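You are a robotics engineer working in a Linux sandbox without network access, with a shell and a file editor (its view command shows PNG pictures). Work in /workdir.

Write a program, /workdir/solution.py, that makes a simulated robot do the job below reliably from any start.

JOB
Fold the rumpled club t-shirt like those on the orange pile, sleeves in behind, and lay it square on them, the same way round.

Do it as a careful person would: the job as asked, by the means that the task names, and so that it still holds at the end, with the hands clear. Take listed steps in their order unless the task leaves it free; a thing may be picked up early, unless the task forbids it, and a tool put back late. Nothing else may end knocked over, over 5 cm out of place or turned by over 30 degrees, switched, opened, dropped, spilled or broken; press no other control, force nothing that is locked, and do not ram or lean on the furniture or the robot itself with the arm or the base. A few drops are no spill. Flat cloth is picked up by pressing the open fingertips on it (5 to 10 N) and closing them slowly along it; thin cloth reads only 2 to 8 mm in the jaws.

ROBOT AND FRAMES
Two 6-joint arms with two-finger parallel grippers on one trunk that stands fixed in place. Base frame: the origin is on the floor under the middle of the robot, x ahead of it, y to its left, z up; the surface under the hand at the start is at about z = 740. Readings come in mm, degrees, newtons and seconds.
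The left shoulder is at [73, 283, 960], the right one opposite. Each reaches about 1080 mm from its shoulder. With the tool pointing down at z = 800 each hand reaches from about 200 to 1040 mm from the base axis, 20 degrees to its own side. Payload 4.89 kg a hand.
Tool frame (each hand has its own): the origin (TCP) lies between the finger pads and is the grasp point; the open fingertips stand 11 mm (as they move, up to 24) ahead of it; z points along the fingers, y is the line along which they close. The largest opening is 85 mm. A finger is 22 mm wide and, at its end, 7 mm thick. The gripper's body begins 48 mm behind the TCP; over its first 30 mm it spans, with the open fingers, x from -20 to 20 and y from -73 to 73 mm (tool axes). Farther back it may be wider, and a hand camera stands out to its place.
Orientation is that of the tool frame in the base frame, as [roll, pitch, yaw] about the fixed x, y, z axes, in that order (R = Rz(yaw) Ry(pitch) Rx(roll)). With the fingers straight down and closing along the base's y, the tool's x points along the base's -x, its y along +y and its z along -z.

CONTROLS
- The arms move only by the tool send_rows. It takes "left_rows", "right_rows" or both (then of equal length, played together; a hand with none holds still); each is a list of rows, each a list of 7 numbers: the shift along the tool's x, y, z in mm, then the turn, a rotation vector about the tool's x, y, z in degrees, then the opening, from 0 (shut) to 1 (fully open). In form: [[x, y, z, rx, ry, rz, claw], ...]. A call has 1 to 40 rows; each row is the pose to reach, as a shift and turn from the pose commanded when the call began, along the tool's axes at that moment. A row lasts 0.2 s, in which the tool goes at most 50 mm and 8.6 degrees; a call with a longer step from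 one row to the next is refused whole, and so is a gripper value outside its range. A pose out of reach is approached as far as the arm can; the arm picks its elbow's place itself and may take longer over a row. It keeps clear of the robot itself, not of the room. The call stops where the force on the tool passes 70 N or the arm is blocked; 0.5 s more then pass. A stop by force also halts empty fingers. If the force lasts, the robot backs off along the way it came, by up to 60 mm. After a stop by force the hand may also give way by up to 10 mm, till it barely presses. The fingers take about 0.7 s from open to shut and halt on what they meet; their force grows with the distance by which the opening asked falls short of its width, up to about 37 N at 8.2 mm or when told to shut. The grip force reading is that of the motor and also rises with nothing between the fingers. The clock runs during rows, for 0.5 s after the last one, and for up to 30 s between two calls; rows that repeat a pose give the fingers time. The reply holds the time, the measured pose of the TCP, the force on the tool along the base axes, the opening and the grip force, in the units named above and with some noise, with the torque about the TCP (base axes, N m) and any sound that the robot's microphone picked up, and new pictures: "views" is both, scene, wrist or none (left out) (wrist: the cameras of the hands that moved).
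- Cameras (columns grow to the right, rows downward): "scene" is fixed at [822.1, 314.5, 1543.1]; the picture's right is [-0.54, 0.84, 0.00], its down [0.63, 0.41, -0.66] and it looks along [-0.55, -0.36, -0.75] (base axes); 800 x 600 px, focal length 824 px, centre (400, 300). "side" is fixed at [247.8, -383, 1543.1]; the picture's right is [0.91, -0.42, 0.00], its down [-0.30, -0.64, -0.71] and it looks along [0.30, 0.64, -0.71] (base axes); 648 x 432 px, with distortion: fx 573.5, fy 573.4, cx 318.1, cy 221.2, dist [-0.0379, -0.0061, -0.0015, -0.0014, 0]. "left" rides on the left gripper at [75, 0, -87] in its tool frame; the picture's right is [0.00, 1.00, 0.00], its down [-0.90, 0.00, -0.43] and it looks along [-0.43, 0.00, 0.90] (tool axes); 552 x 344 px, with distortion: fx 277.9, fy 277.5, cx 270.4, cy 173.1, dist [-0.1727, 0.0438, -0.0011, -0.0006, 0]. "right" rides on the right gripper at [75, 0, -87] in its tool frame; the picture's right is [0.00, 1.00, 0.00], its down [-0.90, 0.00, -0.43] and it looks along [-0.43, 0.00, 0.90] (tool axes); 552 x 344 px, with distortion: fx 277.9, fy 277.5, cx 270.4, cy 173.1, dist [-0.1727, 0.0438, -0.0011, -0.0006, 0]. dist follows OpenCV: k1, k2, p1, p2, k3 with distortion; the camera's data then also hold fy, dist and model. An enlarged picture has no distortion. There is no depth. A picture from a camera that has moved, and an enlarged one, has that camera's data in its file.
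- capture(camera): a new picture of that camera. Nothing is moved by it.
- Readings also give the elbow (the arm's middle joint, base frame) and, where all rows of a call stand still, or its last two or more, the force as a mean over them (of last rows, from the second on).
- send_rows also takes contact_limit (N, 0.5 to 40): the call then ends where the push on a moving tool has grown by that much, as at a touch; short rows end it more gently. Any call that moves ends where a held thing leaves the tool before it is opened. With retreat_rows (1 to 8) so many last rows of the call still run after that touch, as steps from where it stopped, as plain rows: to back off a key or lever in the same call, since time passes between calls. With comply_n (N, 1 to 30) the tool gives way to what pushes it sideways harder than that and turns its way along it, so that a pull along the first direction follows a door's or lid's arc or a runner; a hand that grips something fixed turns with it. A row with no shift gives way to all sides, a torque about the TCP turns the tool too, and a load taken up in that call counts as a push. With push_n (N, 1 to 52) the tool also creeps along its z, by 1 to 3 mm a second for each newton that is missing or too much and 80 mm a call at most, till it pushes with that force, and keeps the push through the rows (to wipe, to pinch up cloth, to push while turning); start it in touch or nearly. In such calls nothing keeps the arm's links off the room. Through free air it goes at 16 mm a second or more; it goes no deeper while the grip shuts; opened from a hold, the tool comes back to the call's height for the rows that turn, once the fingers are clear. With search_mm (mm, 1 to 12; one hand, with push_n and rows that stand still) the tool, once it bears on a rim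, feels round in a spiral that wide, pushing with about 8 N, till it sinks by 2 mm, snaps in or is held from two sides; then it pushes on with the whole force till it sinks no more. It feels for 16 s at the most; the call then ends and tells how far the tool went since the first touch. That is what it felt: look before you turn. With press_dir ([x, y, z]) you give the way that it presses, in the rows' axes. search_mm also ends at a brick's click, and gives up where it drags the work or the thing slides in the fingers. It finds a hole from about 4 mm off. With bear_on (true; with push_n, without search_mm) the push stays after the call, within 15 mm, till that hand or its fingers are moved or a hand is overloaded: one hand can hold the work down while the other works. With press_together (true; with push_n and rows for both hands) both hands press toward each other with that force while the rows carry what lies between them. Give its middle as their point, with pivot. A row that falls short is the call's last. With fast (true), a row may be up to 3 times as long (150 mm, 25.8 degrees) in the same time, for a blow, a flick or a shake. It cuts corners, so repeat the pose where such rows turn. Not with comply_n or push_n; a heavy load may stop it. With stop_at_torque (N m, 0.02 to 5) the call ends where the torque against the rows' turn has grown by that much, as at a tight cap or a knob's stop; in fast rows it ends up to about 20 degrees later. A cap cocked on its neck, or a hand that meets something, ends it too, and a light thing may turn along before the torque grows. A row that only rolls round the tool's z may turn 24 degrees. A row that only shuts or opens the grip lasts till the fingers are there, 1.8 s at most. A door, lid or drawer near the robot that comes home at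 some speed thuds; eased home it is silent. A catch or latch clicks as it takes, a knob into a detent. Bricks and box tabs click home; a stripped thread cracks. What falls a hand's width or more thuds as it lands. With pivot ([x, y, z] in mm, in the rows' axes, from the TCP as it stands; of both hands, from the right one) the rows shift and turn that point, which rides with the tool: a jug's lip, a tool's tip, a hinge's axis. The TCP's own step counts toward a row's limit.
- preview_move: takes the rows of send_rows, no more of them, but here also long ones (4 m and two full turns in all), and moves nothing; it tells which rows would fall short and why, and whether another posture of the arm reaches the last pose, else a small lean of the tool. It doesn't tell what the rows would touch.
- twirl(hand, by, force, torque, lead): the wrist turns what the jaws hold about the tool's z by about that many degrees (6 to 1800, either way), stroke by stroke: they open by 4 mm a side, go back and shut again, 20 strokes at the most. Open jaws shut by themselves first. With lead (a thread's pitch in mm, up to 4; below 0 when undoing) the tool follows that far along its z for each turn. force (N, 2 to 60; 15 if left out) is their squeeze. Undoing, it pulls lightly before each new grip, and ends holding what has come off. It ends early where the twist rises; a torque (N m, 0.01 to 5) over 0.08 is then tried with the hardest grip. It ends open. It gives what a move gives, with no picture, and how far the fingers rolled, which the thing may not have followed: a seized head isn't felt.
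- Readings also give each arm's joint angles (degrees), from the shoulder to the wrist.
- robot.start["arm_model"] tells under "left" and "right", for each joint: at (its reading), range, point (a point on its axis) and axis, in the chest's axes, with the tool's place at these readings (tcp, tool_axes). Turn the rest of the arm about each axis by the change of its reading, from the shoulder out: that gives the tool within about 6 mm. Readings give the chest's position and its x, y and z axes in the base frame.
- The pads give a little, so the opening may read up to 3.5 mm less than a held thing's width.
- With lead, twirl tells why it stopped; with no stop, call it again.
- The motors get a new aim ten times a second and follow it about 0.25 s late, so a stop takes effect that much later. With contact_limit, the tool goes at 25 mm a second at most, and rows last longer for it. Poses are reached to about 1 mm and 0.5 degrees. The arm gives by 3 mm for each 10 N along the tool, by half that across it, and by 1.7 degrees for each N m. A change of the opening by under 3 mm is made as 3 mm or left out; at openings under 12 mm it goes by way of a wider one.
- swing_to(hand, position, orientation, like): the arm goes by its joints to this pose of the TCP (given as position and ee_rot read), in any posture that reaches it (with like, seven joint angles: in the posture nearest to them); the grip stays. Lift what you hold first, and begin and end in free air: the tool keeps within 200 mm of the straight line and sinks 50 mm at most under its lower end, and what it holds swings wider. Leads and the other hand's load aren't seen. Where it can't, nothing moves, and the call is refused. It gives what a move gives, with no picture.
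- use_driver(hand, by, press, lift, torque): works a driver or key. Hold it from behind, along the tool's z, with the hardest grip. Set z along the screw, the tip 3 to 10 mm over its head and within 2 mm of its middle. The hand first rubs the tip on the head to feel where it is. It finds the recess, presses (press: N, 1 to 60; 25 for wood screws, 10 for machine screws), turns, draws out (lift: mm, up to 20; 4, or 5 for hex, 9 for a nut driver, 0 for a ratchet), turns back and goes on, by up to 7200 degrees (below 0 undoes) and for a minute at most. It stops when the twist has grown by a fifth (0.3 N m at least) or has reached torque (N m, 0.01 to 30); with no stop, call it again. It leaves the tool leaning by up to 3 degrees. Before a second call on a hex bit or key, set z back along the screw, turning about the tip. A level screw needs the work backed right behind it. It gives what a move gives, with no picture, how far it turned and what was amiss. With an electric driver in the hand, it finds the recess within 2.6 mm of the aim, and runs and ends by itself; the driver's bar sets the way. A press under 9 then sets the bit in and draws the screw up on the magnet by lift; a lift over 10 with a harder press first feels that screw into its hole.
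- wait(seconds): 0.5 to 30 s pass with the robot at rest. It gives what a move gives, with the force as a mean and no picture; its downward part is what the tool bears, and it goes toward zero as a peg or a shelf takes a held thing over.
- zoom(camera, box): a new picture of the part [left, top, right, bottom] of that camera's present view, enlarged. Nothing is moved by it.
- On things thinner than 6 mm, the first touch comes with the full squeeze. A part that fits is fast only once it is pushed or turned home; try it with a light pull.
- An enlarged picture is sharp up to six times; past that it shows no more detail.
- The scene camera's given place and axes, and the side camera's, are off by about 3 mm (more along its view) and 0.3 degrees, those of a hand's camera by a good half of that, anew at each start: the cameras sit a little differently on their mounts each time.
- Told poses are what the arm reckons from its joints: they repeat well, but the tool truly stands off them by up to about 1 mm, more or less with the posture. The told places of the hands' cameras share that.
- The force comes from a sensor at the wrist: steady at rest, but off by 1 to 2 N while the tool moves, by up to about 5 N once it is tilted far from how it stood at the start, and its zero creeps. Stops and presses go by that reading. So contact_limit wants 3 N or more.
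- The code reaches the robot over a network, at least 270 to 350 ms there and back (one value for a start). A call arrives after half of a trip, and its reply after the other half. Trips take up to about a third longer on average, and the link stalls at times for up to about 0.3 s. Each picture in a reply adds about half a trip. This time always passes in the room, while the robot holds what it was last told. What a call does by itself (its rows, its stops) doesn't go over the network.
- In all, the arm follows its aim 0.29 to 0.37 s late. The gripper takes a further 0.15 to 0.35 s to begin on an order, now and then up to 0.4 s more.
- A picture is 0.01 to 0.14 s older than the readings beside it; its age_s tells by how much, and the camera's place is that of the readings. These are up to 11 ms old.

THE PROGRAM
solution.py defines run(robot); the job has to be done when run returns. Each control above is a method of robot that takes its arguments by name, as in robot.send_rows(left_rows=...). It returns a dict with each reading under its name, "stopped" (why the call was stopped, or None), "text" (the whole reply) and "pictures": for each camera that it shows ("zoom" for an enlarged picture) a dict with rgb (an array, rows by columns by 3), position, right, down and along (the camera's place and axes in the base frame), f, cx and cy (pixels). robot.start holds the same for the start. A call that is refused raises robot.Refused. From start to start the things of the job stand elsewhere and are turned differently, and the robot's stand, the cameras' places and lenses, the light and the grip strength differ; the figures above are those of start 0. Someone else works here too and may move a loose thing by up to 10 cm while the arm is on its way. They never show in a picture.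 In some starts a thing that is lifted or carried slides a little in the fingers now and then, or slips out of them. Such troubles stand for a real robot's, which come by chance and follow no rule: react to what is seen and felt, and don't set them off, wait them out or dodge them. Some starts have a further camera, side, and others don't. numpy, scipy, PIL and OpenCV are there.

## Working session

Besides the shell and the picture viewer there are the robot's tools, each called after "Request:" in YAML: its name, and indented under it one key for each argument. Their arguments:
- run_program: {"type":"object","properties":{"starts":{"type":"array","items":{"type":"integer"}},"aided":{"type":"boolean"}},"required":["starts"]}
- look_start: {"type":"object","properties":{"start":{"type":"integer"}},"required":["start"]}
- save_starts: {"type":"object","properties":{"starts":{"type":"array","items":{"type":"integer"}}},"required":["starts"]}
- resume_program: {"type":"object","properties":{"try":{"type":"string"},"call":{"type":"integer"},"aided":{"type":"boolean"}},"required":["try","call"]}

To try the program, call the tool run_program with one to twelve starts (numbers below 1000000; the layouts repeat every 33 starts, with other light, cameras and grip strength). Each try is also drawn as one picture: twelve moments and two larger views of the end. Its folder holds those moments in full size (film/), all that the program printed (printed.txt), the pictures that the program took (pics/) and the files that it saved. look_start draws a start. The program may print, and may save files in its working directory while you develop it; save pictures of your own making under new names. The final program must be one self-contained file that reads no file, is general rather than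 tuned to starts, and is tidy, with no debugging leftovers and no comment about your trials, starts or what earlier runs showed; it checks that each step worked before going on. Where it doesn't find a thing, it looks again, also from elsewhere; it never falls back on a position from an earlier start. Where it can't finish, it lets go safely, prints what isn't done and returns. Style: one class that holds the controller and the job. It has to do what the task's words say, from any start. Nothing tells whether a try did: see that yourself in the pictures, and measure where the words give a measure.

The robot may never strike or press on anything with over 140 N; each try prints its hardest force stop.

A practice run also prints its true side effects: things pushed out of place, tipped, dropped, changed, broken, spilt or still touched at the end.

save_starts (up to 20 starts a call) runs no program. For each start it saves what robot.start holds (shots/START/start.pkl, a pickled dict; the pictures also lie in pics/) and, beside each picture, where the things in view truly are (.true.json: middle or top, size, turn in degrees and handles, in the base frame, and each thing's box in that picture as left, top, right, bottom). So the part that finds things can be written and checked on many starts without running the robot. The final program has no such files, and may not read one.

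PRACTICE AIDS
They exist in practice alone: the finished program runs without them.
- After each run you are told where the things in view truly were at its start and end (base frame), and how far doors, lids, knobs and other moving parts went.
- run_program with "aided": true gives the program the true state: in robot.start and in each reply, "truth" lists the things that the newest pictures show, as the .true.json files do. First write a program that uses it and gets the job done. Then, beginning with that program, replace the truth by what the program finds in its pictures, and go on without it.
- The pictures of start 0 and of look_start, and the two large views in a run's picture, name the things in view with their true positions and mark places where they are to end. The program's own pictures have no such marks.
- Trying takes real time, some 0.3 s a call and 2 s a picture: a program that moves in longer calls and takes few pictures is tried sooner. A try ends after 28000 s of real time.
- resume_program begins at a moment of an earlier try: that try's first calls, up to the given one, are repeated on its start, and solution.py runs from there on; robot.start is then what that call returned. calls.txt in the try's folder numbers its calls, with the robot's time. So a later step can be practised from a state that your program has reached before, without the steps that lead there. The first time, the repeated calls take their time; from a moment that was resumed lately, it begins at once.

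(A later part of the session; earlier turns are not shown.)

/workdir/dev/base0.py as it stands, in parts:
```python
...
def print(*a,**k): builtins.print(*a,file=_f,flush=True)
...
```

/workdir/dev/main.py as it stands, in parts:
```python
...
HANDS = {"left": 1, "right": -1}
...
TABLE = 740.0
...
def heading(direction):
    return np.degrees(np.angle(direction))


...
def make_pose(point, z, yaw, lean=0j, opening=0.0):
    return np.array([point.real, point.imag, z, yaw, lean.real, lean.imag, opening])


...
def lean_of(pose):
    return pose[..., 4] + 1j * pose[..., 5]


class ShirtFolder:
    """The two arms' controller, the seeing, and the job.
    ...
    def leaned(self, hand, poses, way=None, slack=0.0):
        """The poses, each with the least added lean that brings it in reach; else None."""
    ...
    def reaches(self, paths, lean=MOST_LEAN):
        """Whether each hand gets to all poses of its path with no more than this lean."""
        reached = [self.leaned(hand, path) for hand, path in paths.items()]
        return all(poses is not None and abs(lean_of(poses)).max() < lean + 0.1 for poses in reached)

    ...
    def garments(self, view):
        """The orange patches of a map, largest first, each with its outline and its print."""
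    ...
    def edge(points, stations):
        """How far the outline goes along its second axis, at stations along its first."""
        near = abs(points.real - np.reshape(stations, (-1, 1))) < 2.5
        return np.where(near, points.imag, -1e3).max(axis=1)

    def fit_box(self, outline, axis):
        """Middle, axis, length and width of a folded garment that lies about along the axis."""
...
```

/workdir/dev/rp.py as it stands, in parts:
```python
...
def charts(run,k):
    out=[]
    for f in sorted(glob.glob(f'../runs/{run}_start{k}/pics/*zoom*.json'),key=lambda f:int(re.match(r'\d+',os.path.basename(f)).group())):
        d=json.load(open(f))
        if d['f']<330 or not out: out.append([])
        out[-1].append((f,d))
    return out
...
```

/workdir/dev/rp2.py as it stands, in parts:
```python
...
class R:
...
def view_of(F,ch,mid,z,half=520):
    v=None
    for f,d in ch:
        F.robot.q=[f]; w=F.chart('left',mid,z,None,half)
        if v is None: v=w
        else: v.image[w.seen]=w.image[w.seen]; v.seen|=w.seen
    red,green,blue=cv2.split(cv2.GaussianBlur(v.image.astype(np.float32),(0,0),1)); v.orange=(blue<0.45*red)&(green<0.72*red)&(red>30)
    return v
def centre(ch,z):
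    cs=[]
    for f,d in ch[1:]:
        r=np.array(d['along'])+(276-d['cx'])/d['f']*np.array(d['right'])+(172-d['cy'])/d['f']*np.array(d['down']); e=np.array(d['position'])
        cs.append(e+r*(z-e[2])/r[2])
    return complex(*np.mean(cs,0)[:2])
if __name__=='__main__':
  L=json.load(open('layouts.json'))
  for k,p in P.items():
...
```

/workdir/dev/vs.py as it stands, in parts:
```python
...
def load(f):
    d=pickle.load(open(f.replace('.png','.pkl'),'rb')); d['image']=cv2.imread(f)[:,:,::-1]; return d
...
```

View /workdir/pics/a.png

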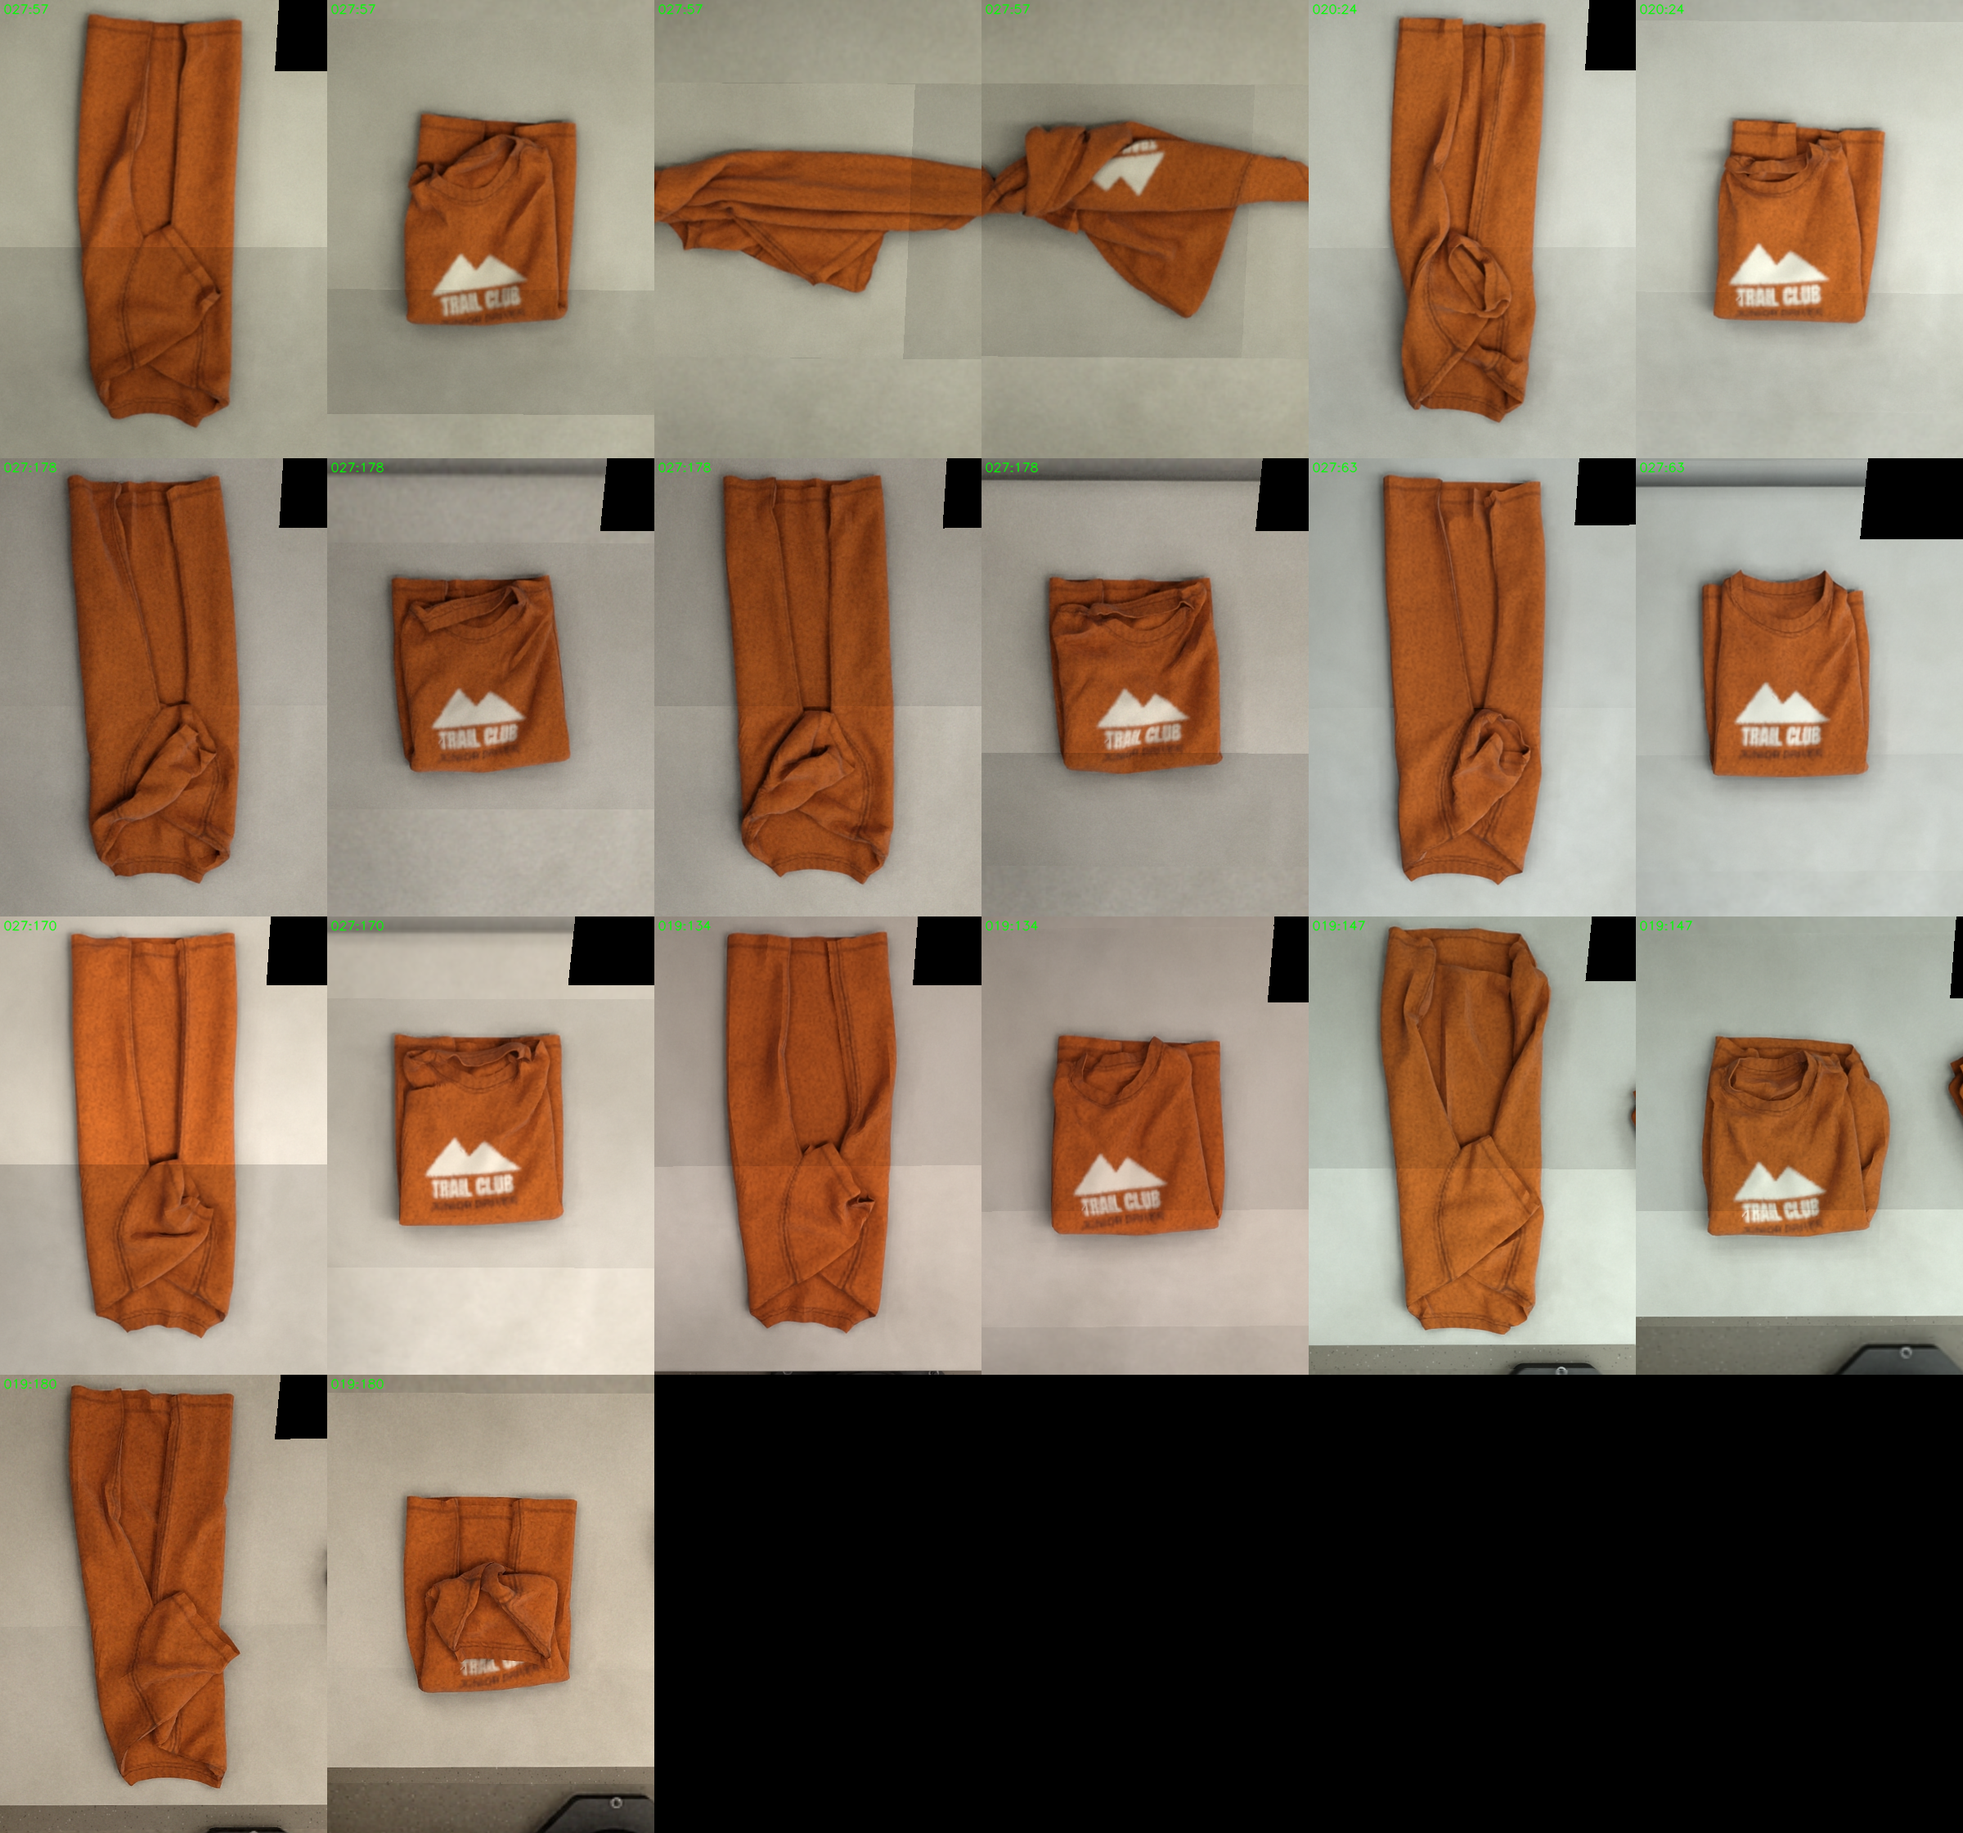

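```bash
cd /workdir/dev; cat > t19.py <<'E'
import sys,re
from rp2 import *
from multiprocessing import Pool
def one(a):
    ims=[];out=[]
    run,k=a.split(':'); k=int(k); F=ShirtFolder(R(k%33)); chs=charts(run,k); last=None
    for i,c in enumerate(chs):
        if len(c)<2 or c[0][1]['position'][2]<1330: continue
        m=centre(c,746); v=view_of(F,c,m,746,340); gs=F.garments(v)
        if not gs: continue
        g=min(gs,key=lambda g:abs(g.middle-m))
        rect=cv2.minAreaRect(np.c_[g.outline.real,g.outline.imag].astype(np.float32)); a_,b_=sorted(rect[1])
        if g.logo is None and b_>450 and a_<235 and np.ptp(g.outline.real)>440: last=(g,v)
        elif last and g.logo is not None and a_<260 and b_<290:
            s,sv=last; strip=F.fit_box(s.outline,-1+0j)
            local=(s.outline-strip.middle)/strip.axis; hem,collar=-strip.length/2,local.real.max()
            left,right=F.edge(local,collar-55)[0],-F.edge(local.conj(),collar-55)[0]; half=np.clip((left-right)/2-4,68,77); goals={};sp={}
            for hand,side in HANDS.items():
                aside=side*np.sign(strip.axis.real)*half; sh=(left+right)/2+aside; spot=F.edge(1j*local,-sh)[0]-33; sp[hand]=round(collar-spot)
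                goals[hand]=strip.middle+strip.axis*complex(hem+collar-spot-14,aside)
            near=json.load(open('layouts.json')).get(str(k%33),{'near':210})['near']
            for pull in np.arange(0,300,10)*strip.axis:
                if F.reaches({h:[make_pose(go+pull,TABLE+60,0)] for h,go in goals.items()},2): break
            lo=(g.outline-strip.middle)/-strip.axis; lg=(g.logo-strip.middle)/-strip.axis
            far=np.median(F.edge(1j*lo,np.array([-70,-60,60,70.]))); cr=-np.median(F.edge(-1j*lo,np.array([-50,0,50.])))
            mid=lambda x:(F.edge(lo,x)[0]-F.edge(lo.conj(),x)[0])/2
            out.append(f"{a:8s} y{strip.middle.imag:4.0f} ax{heading(-strip.axis):3.0f} sh{-(left+right)/2:4.0f} {list(sp.values())} pull{abs(pull):4.0f} moved{-hem-far:4.0f} len{far-cr:4.0f} logo{lg.real-cr:4.0f} | hem_y{mid(far-14):4.0f} crease_y{mid(cr+20):4.0f} logo_y{lg.imag:4.0f}")
            last=None
        else: last=None
    return out
if __name__=='__main__':
    with Pool(4) as p:
        for o in p.imap(one,sys.argv[1:]):
            for l in o: print(l,flush=True)
E
nproc; time python3 t19.py 027:57 020:24 014:15 014:18 015:35 015:51 018:68 018:84 018:117 019:134 019:147 019:150 019:180 018:109 018:76 020:21 020:31 027:165 027:170 027:174 027:182 027:58 027:59 027:62 027:63 027:55 027:32 027:178
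```

```text
2
027:57   y 337 ax -0 sh  -4 [68, 56] pull  90 moved  80 len 249 logo  47 | hem_y -17 crease_y  -4 logo_y   9
020:24   y 340 ax  0 sh   2 [59, 56] pull 100 moved  90 len 234 logo  48 | hem_y -23 crease_y  -1 logo_y  16
014:15   y 333 ax  3 sh  -1 [58, 63] pull 260 moved  72 len 223 logo  64 | hem_y -15 crease_y  -3 logo_y   4
014:18   y 398 ax  3 sh   3 [68, 66] pull 260 moved  36 len 232 logo  60 | hem_y -14 crease_y  -6 logo_y  -9
015:51   y 381 ax  6 sh   4 [53, 67] pull 240 moved 198 len 234 logo  52 | hem_y -15 crease_y -11 logo_y  -2
018:68   y 220 ax  3 sh   2 [59, 53] pull  90 moved  65 len 236 logo  59 | hem_y -22 crease_y  -7 logo_y   9
018:68   y 235 ax  1 sh   1 [52, 48] pull 100 moved  69 len 231 logo  60 | hem_y   1 crease_y   5 logo_y   2
018:84   y 382 ax  6 sh   1 [52, 61] pull 260 moved 196 len 238 logo  42 | hem_y  -4 crease_y   0 logo_y   6
018:117  y 383 ax  4 sh   3 [52, 62] pull 250 moved 212 len 234 logo  53 | hem_y   6 crease_y   4 logo_y   8
019:134  y 221 ax  1 sh  -1 [54, 56] pull  90 moved  73 len 236 logo  56 | hem_y -17 crease_y -11 logo_y  12
019:147  y 319 ax  2 sh   3 [61, 60] pull 250 moved 172 len 236 logo  47 | hem_y  -3 crease_y  -4 logo_y  12
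019:150  y 383 ax  3 sh  -2 [56, 57] pull 260 moved 209 len 226 logo  55 | hem_y   5 crease_y  -9 logo_y   1
019:180  y 334 ax  3 sh  -4 [76, 50] pull 280 moved 181 len 232 logo  28 | hem_y  -6 crease_y   5 logo_y  13
018:109  y 213 ax -1 sh   3 [49, 57] pull  20 moved  -0 len 232 logo  60 | hem_y  -6 crease_y  -1 logo_y  -4
018:76   y 212 ax  2 sh  -0 [59, 73] pull  20 moved   4 len 231 logo  61 | hem_y  -8 crease_y  -1 logo_y  -1
020:21   y 198 ax  1 sh  -1 [59, 64] pull  20 moved   9 len 232 logo  59 | hem_y -10 crease_y   3 logo_y   9
020:31   y 111 ax  4 sh   1 [62, 51] pull   0 moved   2 len 231 logo  51 | hem_y  -2 crease_y  -3 logo_y  -2
027:165  y 123 ax  3 sh   3 [53, 54] pull   0 moved   2 len 229 logo  69 | hem_y   3 crease_y  -2 logo_y  18
027:170  y  48 ax  2 sh  -2 [60, 55] pull   0 moved   0 len 227 logo  64 | hem_y  -4 crease_y  -2 logo_y   9
027:174  y 117 ax  4 sh  -0 [60, 51] pull   0 moved   1 len 230 logo  62 | hem_y  -1 crease_y  -2 logo_y   8
027:182  y 122 ax  3 sh   1 [58, 56] pull   0 moved   3 len 230 logo  64 | hem_y  -1 crease_y  -1 logo_y  10
027:58   y  45 ax  3 sh   1 [66, 60] pull   0 moved   0 len 230 logo  60 | hem_y   2 crease_y  -1 logo_y   6
027:59   y  53 ax  2 sh   2 [46, 52] pull   0 moved  -1 len 228 logo  67 | hem_y  -3 crease_y  -4 logo_y   1
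027:62   y  60 ax  1 sh  -0 [60, 54] pull   0 moved   1 len 236 logo  58 | hem_y  -2 crease_y   0 logo_y  -1
027:63   y  40 ax  1 sh   5 [46, 69] pull   0 moved  -9 len 238 logo  68 | hem_y   3 crease_y  -3 logo_y   7
027:55   y  73 ax  2 sh   2 [56, 43] pull   0 moved  -4 len 236 logo  64 | hem_y  -3 crease_y  -2 logo_y -14
027:32   y  42 ax  4 sh   6 [58, 56] pull   0 moved  -2 len 236 logo  57 | hem_y   2 crease_y  -1 logo_y   7
027:178  y 138 ax  3 sh   4 [63, 59] pull   0 moved   1 len 231 logo  57 | hem_y   7 crease_y  -2 logo_y   9
027:178  y 140 ax  3 sh   4 [69, 49] pull   0 moved   4 len 229 logo  58 | hem_y   0 crease_y  -4 logo_y  -5
real	0m30.817s
user	0m47.610s
sys	0m11.590s
```

```bash
cd /workdir/dev; for r in 014_start15 015_start35 018_start68; do echo == $r; grep -n -A3 "for pull in" ../runs/$r/solution.py; done; python3 rp.py 014 15,18 8 240 shirt 330; cp ../pics/a.png ../pics/c.png; python3 rp.py 015 35 8 240 shirt 330; cp ../pics/a.png ../pics/b.png; python3 rp.py 019 147,150,180 8 240 shirt 330; python3 - <<'E'
import cv2,numpy as np
ims=[cv2.imread(f'/workdir/pics/{n}.png') for n in 'cba']; w=max(i.shape[1] for i in ims)
cv2.imwrite('/workdir/pics/d.png',np.vstack([np.pad(i,((0,0),(0,w-i.shape[1]),(0,0))) for i in ims]))
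E
grep -A12 "EVENT fold_in_half" ../runs/015_start35/log.txt | cut -c1-220 | head -20; grep -A12 "EVENT fold_in_half" ../runs/019_start134/log.txt | cut -c1-220 | head -14;  grep -A12 "EVENT fold_in_half" ../runs/019_start147/log.txt | cut -c1-220 | head -14
```

```text
== 014_start15
== 015_start35
901:        for pull in np.arange(0, max(strip.middle.real - self.near_edge - 80, 1), 10) * strip.axis:
902-            if self.reaches({hand: [make_pose(goal + pull, TABLE + 60, 0)] for hand, goal in goals.items()}, 2):
903-                break
904-        self.pinch(grips)
== 018_start68
909:        for pull in np.arange(0, max(strip.middle.real - self.near_edge - 80, 1), 10) * strip.axis:
910-            if self.reaches({hand: [make_pose(goal + pull, TABLE + 60, 0)] for hand, goal in goals.items()}, 2):
911-                break
912-        self.pinch(grips)
[513 658] EVENT fold_in_half
[515 669]   play 13   | l [435, 263, 868, -82, -3, 0] w49.7 g0 F[0, 0, 0] | r [486, 114, 867, 98, -3, 0] w49.7 g0 F[0, 0, 0]
[517 671]   play 2   | l [436, 262, 792, -82, -3, -1] w49.7 g0 F[0, -1, 0] | r [487, 113, 793, 98, -3, 0] w49.7 g0 F[0, 0, 0]
[518 674]   play 3 {'contact_limit': 14}  | l [436, 263, 740, -82, -3, -1] w49.9 g1 F[-1, 0, 5] | r [487, 115, 739, 98, -3, -1] w49.7 g0 F[0, -1, 3]
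[519 677]   play 10 {'push_n': 6}  | l [459, 266, 744, -82, -3, -1] w3.6 g9 F[-2, -1, 7] | r [510, 118, 742, 98, -3, 0] w3.1 g33 F[-3, -1, 8]
[520 680]   play 2   | l [458, 267, 745, -82, -3, -1] w2.9 g33 F[1, 0, 2]
[522 682]   play 3   | l [420, 260, 756, -82, -3, -1] w2.9 g33 F[1, 0, 0] | r [471, 112, 754, 98, -3, 0] w3.1 g32 F[0, 0, 0]
[524 687]   play 18   | l [773, 312, 762, -81, 10, 2] w2.9 g33 F[-1, 0, 1] | r [766, 154, 762, 98, 2, -5] w3.1 g33 F[-1, -1, 0]
[525 689]   play 4   | l [773, 312, 765, -81, 10, 1] w31.9 g0 F[-1, 0, 0] | r [766, 154, 765, 98, 2, -5] w32.4 g0 F[0, 0, 0]
[527 691]   play 4   | l [807, 317, 870, -81, 0, 0] w31.9 g0 F[-1, 0, 0] | r [801, 159, 870, 98, -9, -7] w32.4 g0 F[0, 0, -1]
[529 695]   play 14   | l [675, 279, 1265, 0, 6, 0] w85.2 g0 F[0, 0, 0] | r [711, -155, 1130, 0, 14, 0] w85.2 g0 F[0, 0, 0]
[534 695] pile True (680.8-154.3j) 4.8 228 203 5635 778.2 [([682.0, -155.0, 771.0], -85.0), ([694.0, -146.0, 750.0], -87.0)]
[537 695] LOOK 20 (44642, True, None) [{'name': 'orange t-shirt', 'centre': [712.0, 223.0, 757.0], 'top_z': 803.0, 'own_corners': [[829.0, 313.0, 744.0], [842.0, 174.0, 747.0], [663.0, 117.0, 747.0], [664.0, 216.0, 746.0
[201 239] EVENT fold_in_half
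[203 248]   play 12   | l [440, 293, 869, -89, -3, 0] w49.9 g0 F[0, 0, -1] | r [443, 141, 868, 91, -3, 0] w49.5 g0 F[0, 0, 0]
[205 251]   play 2   | l [441, 294, 793, -89, -3, 0] w49.9 g0 F[0, 0, 0] | r [444, 139, 793, 91, -3, 0] w49.5 g0 F[-1, 0, 0]
[206 254]   play 3 {'contact_limit': 14}  | l [441, 294, 739, -89, -3, 0] w50.4 g1 F[-1, 0, 5] | r [444, 141, 739, 91, -3, 0] w49.9 g0 F[-1, -1, 5]
[207 258]   play 10 {'push_n': 6}  | l [465, 294, 744, -89, -3, 0] w4.4 g12 F[-3, 1, 6] | r [467, 141, 743, 91, -3, -1] w4.0 g11 F[-3, 0, 5]
[208 260]   play 2   | r [467, 141, 744, 91, -3, -1] w3.3 g43 F[-1, 0, 3]
[210 262]   play 5   | l [376, 292, 755, -89, -3, 0] w4.0 g11 F[0, 0, -1] | r [378, 139, 755, 91, -3, 0] w3.3 g42 F[0, 0, 0]
[212 267]   play 18   | l [764, 300, 762, -89, 10, 0] w4.0 g11 F[0, 0, 0] | r [767, 145, 762, 91, 3, -5] w3.3 g42 F[0, 0, 1]
[213 269]   play 4   | l [764, 300, 765, -89, 10, 0] w31.9 g0 F[0, 0, 0] | r [766, 145, 764, 91, 4, -5] w31.9 g0 F[0, 0, 0]
[215 272]   play 4   | l [799, 301, 870, -89, 0, 0] w31.9 g0 F[0, 0, 0] | r [801, 145, 871, 91, -7, -6] w31.9 g0 F[0, -1, 1]
[217 276]   play 13   | l [657, 270, 1265, 0, 8, 0] w85.1 g0 F[0, 0, 0] | r [711, -156, 1130, 0, 14, 0] w85.1 g0 F[0, 0, 0]
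[222 276] pile True (681-156j) 5.1 231 205 5427 773.2 [([682.0, -155.0, 771.0], -85.0), ([694.0, -147.0, 750.0], -87.0)]
[226 276] LOOK 11 (48169, True, np.complex128(642.5226338249802+231.9428231720753j)) [{'name': 'orange t-shirt', 'centre': [690.0, 215.0, 752.0], 'top_z': 779.0, 'own_corners': [[817.0, 228.0, 748.0], [810.0, 171.0, 750.
[514 666] EVENT fold_in_half
[516 676]   play 12   | l [509, 390, 868, -88, -3, 0] w49.9 g0 F[1, 0, 0] | r [525, 235, 867, 92, -3, 0] w49.5 g0 F[0, -1, 0]
[518 678]   play 2   | l [509, 388, 792, -88, -3, 0] w49.9 g0 F[0, 0, 0] | r [525, 235, 793, 92, -3, 0] w49.5 g0 F[0, -1, -1]
[519 681]   play 3 {'contact_limit': 14}  | l [511, 389, 740, -88, -3, 0] w50.3 g1 F[0, 0, 6] | r [526, 236, 740, 92, -3, 0] w49.9 g1 F[0, -2, 4]
[520 685]   play 10 {'push_n': 6}  | l [535, 389, 745, -88, -3, 0] w3.5 g31 F[-1, 0, 5] | r [549, 237, 744, 92, -3, 0] w4.3 g9 F[-2, 0, 6]
[521 686]   play 2   | r [549, 237, 745, 92, -3, 0] w3.5 g31 F[0, 0, 2]
[523 689]   play 8   | l [355, 384, 757, -88, -1, 0] w3.5 g31 F[1, 0, 0] | r [370, 231, 756, 92, -3, 0] w3.5 g31 F[1, 0, -1]
[525 694]   play 19   | l [740, 394, 761, -88, 10, 0] w3.5 g31 F[0, -1, 0] | r [736, 240, 763, 92, -2, -11] w3.5 g30 F[0, 0, 0]
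[526 696]   play 4   | l [740, 394, 763, -88, 10, 0] w32.4 g0 F[1, -1, -1] | r [736, 240, 766, 92, -2, -11] w32.4 g0 F[0, 0, 0]
[528 699]   play 4   | l [775, 396, 871, -88, 0, 0] w32.4 g0 F[0, 0, -1] | r [772, 241, 870, 92, -12, -12] w32.4 g0 F[0, -1, 0]
[530 704]   play 13   | l [659, 334, 1265, 0, 10, 0] w84.6 g0 F[0, -1, -1] | r [688, -71, 1130, 0, 10, 0] w85.0 g0 F[0, 0, 0]
[535 704] pile True (695.1-16.4j) 24.1 227 202 5017 779.8 [([696.0, -17.0, 771.0], -66.0), ([704.0, -8.0, 750.0], -68.0)]
[539 704] LOOK 21 (48969, True, np.complex128(608.7672782960313+326.5513587291903j)) [{'name': 'orange t-shirt', 'centre': [666.0, 315.0, 755.0], 'top_z': 790.0, 'own_corners': [[778.0, 353.0, 743.0], [758.0, 238.0, 747.
```

View /workdir/pics/d.png

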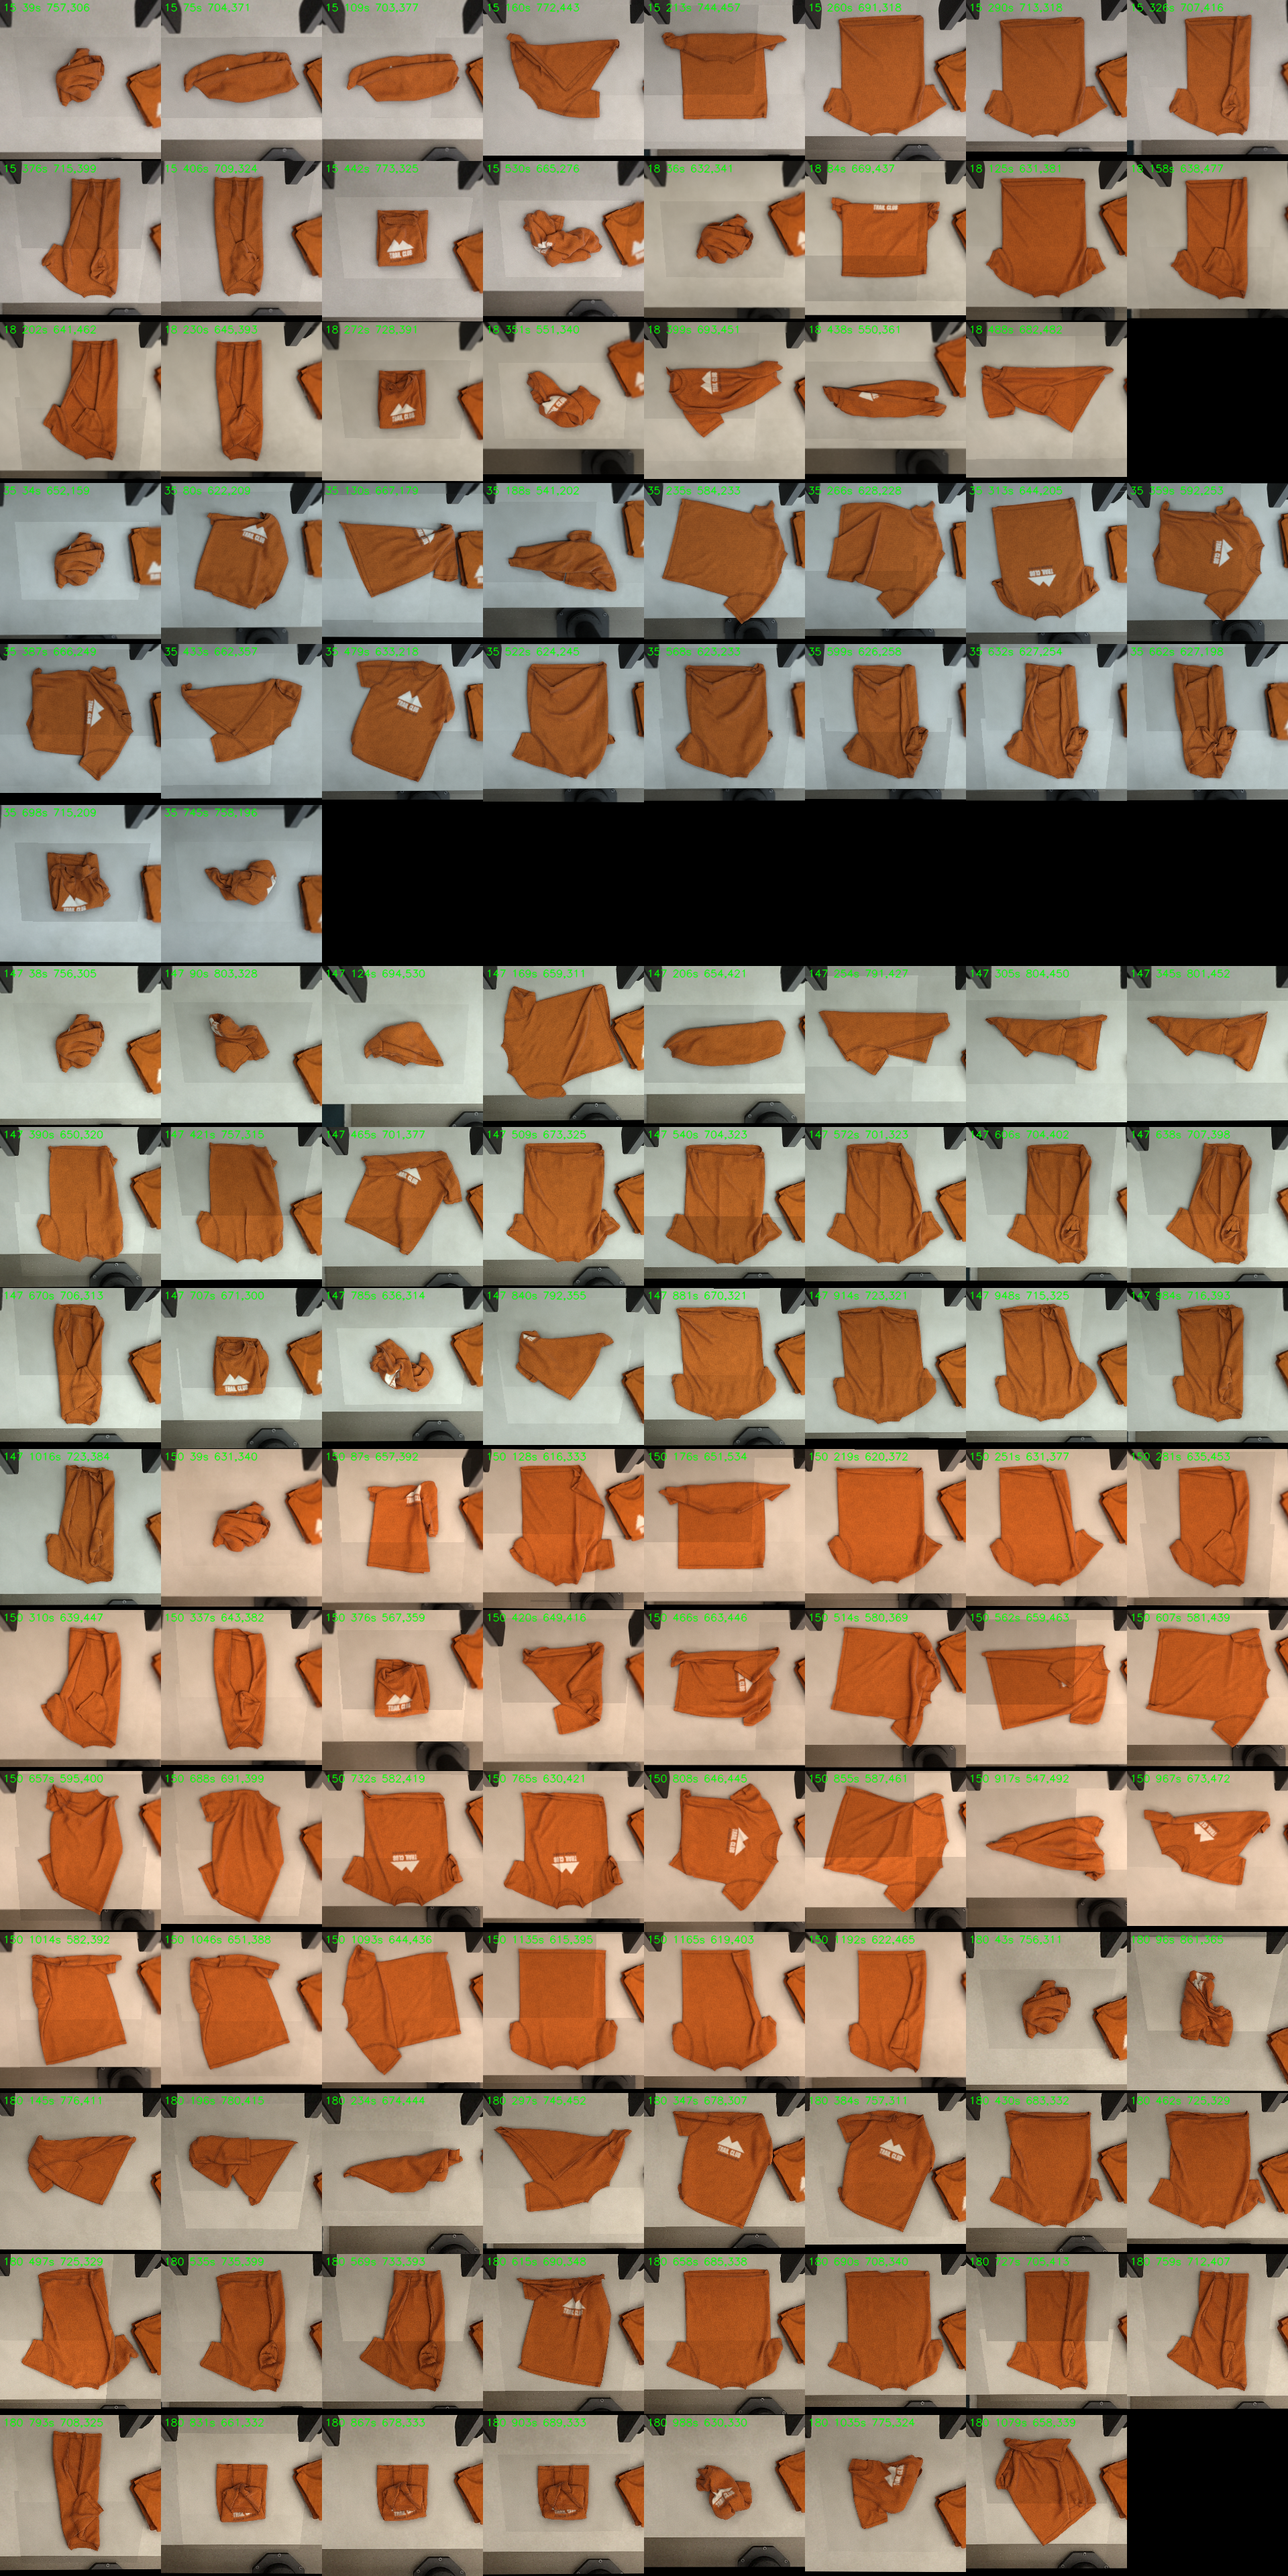

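```bash
cd /workdir/dev; cat x3.py; awk '$2>195 && $2<296' ../runs/027_start57/calls.txt | awk '{printf "%s:%s:%s ", $1,$2,substr($4,1,4)}'; echo; python3 - <<'E'
from rp2 import *
F=ShirtFolder(R(24))
for name,g in (('24',755+262j),('2',850+145j),('18',860+320j),('15',925+255j),('21',790+130j)):
    print(name,[(p,None if (q:=F.leaned('right',make_pose(g-p,TABLE+60,90))) is None else round(abs(lean_of(q[0])))) for p in range(0,260,20)])
    print('   crease',[(p,None if (q:=F.leaned('right',make_pose(g-170-p,TABLE+25,90))) is None else round(abs(lean_of(q[0])))) for p in range(0,200,20)])
E
```

```text
def run(robot):
    robot.start["pictures"] = {h: dict(rgb=np.zeros((344, 552, 3)), f=277.9, cx=270.4, cy=173.1, dist=[-0.1727]) for h in HANDS}

    class X(Dev):
        def swing_out(s, way):
            home = {h: s.pose(h) for h in HANDS}
            def at(h, along, rise):
                return home[h] + make_pose(along * way, rise, 0)
            def report(tag):
                tr = robot.capture(camera="right")["truth"]
                tr = tr["things"] if isinstance(tr, dict) else tr
                t = [t for t in tr if not t["name"].startswith("folded")][0]
                f = lambda q: (round(((complex(*q[:2]) - s.pile.middle) / way).real), q[2])
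                print(tag, "hem", [f(q) for q in t["own_corners"][:2]], "neck", f(t["neck"]), flush=True)
            report("hang")
            V = {
                "late": [(-45, -10), (-90, -20), (-45, -20), (0, -20), (0, -55), (-5, -100), (-20, -120)],
                "later": [(-45, -10), (-90, -20), (-45, -20), (0, -20), (0, -30), (0, -78), (-20, -120)],
                "slow3": [(-45, -10), (-90, -20), (-135, -25), (-90, -25), (-45, -25), (0, -25), (0, -55), (-5, -100), (-20, -120)],
                "pump": [(-45, -10), (-90, -20), (-45, -20), (0, -20), (-45, -20), (-90, -20), (-45, -20), (0, -20), (0, -55), (-5, -100), (-20, -120)],
                "back": [(-45, -10), (-90, -20), (-45, -20), (0, -20), (0, -60), (-30, -98), (-50, -135)],
                "fast": [(-60, -10), (-120, -20), (-120, -20), (0, -20), (0, -30), (-20, -120)],
                "fast2": [(-70, -10), (-140, -20), (-70, -20), (0, -20), (0, -50), (-20, -125)],
            }
            for name, steps in V.items():
                t0 = s.reading["t"]
                s.play({h: [at(h, *p) for p in steps] for h in HANDS}, **({"fast": True} if "fast" in name else {}))
                report(f"{name} {s.reading['t'] - t0 - .2 * len(steps):.1f}")
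                s.play({h: [at(h, a, r) for a, r in [(-10, -100), (0, -60), (0, -20), (0, 0), (0, 0), (0, 0), (0, 0)]] for h in HANDS})
            raise KeyboardInterrupt

        def like_the_others(s, p):
            return True

        def lift_off(s):
            raise KeyboardInterrupt
    d = X(robot)
    d.__dict__.update({'pile': SimpleNamespace(middle=650.68-513.84j, axis=0.98887-0.14876j, length=230.9, width=204.9, sticks_out=1.4, logo=592.4-495j, print_area=4770), 'pile_top': 776., 'near_edge': 313.9, 'far_wall': 1030.9, 'side_wall': 546.6, 'whereabouts': (712.9+72.6j)})
    d.frame = True
    try:
        print(d.advance())
    except (KeyboardInterrupt, RuntimeError) as e:
        print("stopped", e)
    print(open("log.txt").read()[-300:])
163:195.6:send 164:195.9:prev 165:198.8:send 166:200.5:send 167:200.8:prev 168:202.9:send 169:203.3:prev 170:207.0:send 171:207.3:zoom 172:207.8:zoom 173:208.3:zoom 174:208.8:zoom 175:209.3:zoom 176:209.8:zoom 177:210.3:zoom 178:210.8:zoom 179:211.3:zoom 180:211.8:prev 181:216.2:send 182:216.5:prev 183:216.8:prev 184:218.4:send 185:221.5:send 186:224.8:send 187:227.9:send 188:228.2:prev 189:228.5:prev 190:230.7:send 191:231.1:prev 192:235.6:send 193:237.3:send 194:237.6:prev 195:239.5:send 196:239.8:prev 197:243.4:send 198:243.7:zoom 199:244.2:zoom 200:244.7:zoom 201:245.2:zoom 202:245.7:zoom 203:246.2:zoom 204:246.7:zoom 205:247.2:zoom 206:247.7:zoom 207:248.2:prev 208:252.3:send 209:252.7:prev 210:253.0:prev 211:254.3:send 212:257.4:send 213:261.6:send 214:261.9:prev 215:268.6:send 216:269.0:prev 217:273.1:send 218:274.8:send 219:275.1:prev 220:277.3:send 221:277.6:prev 222:282.6:send 223:282.9:zoom 224:283.4:zoom 225:283.8:zoom 226:284.3:zoom 227:284.8:zoom 228:285.3:prev 229:287.0:send 230:287.3:zoom 231:287.8:zoom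 232:288.3:zoom 233:288.8:zoom 234:289.3:zoom 235:289.8:zoom 236:290.3:zoom 237:290.8:zoom 238:291.2:zoom 239:291.7:zoom 240:292.2:zoom 241:292.7:zoom 242:293.2:zoom 243:293.6:zoom 244:294.1:zoom 245:294.6:prev 
24 [(0, 16), (20, 13), (40, 10), (60, 6), (80, 4), (100, 1), (120, 0), (140, 0), (160, 0), (180, 0), (200, 0), (220, 0), (240, 0)]
   crease [(0, 0), (20, 0), (40, 0), (60, 0), (80, 0), (100, 0), (120, 0), (140, 0), (160, 0), (180, 0)]
2 [(0, 15), (20, 12), (40, 8), (60, 5), (80, 1), (100, 0), (120, 0), (140, 0), (160, 0), (180, 0), (200, 0), (220, 0), (240, 0)]
   crease [(0, 0), (20, 0), (40, 0), (60, 0), (80, 0), (100, 0), (120, 0), (140, 0), (160, 0), (180, 0)]
18 [(0, None), (20, None), (40, None), (60, None), (80, 32), (100, 28), (120, 24), (140, 20), (160, 17), (180, 14), (200, 11), (220, 8), (240, 6)]
   crease [(0, 15), (20, 12), (40, 9), (60, 6), (80, 4), (100, 2), (120, 0), (140, 0), (160, 0), (180, 0)]
15 [(0, None), (20, None), (40, None), (60, None), (80, 32), (100, 28), (120, 24), (140, 20), (160, 16), (180, 13), (200, 10), (220, 7), (240, 4)]
   crease [(0, 14), (20, 11), (40, 8), (60, 5), (80, 2), (100, 0), (120, 0), (140, 0), (160, 0), (180, 0)]
21 [(0, 3), (20, 0), (40, 0), (60, 0), (80, 0), (100, 0), (120, 0), (140, 0), (160, 0), (180, 0), (200, 0), (220, 0), (240, 0)]
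   crease [(0, 0), (20, 0), (40, 0), (60, 0), (80, 0), (100, 0), (120, 0), (140, 0), (160, 0), (180, 0)]
```

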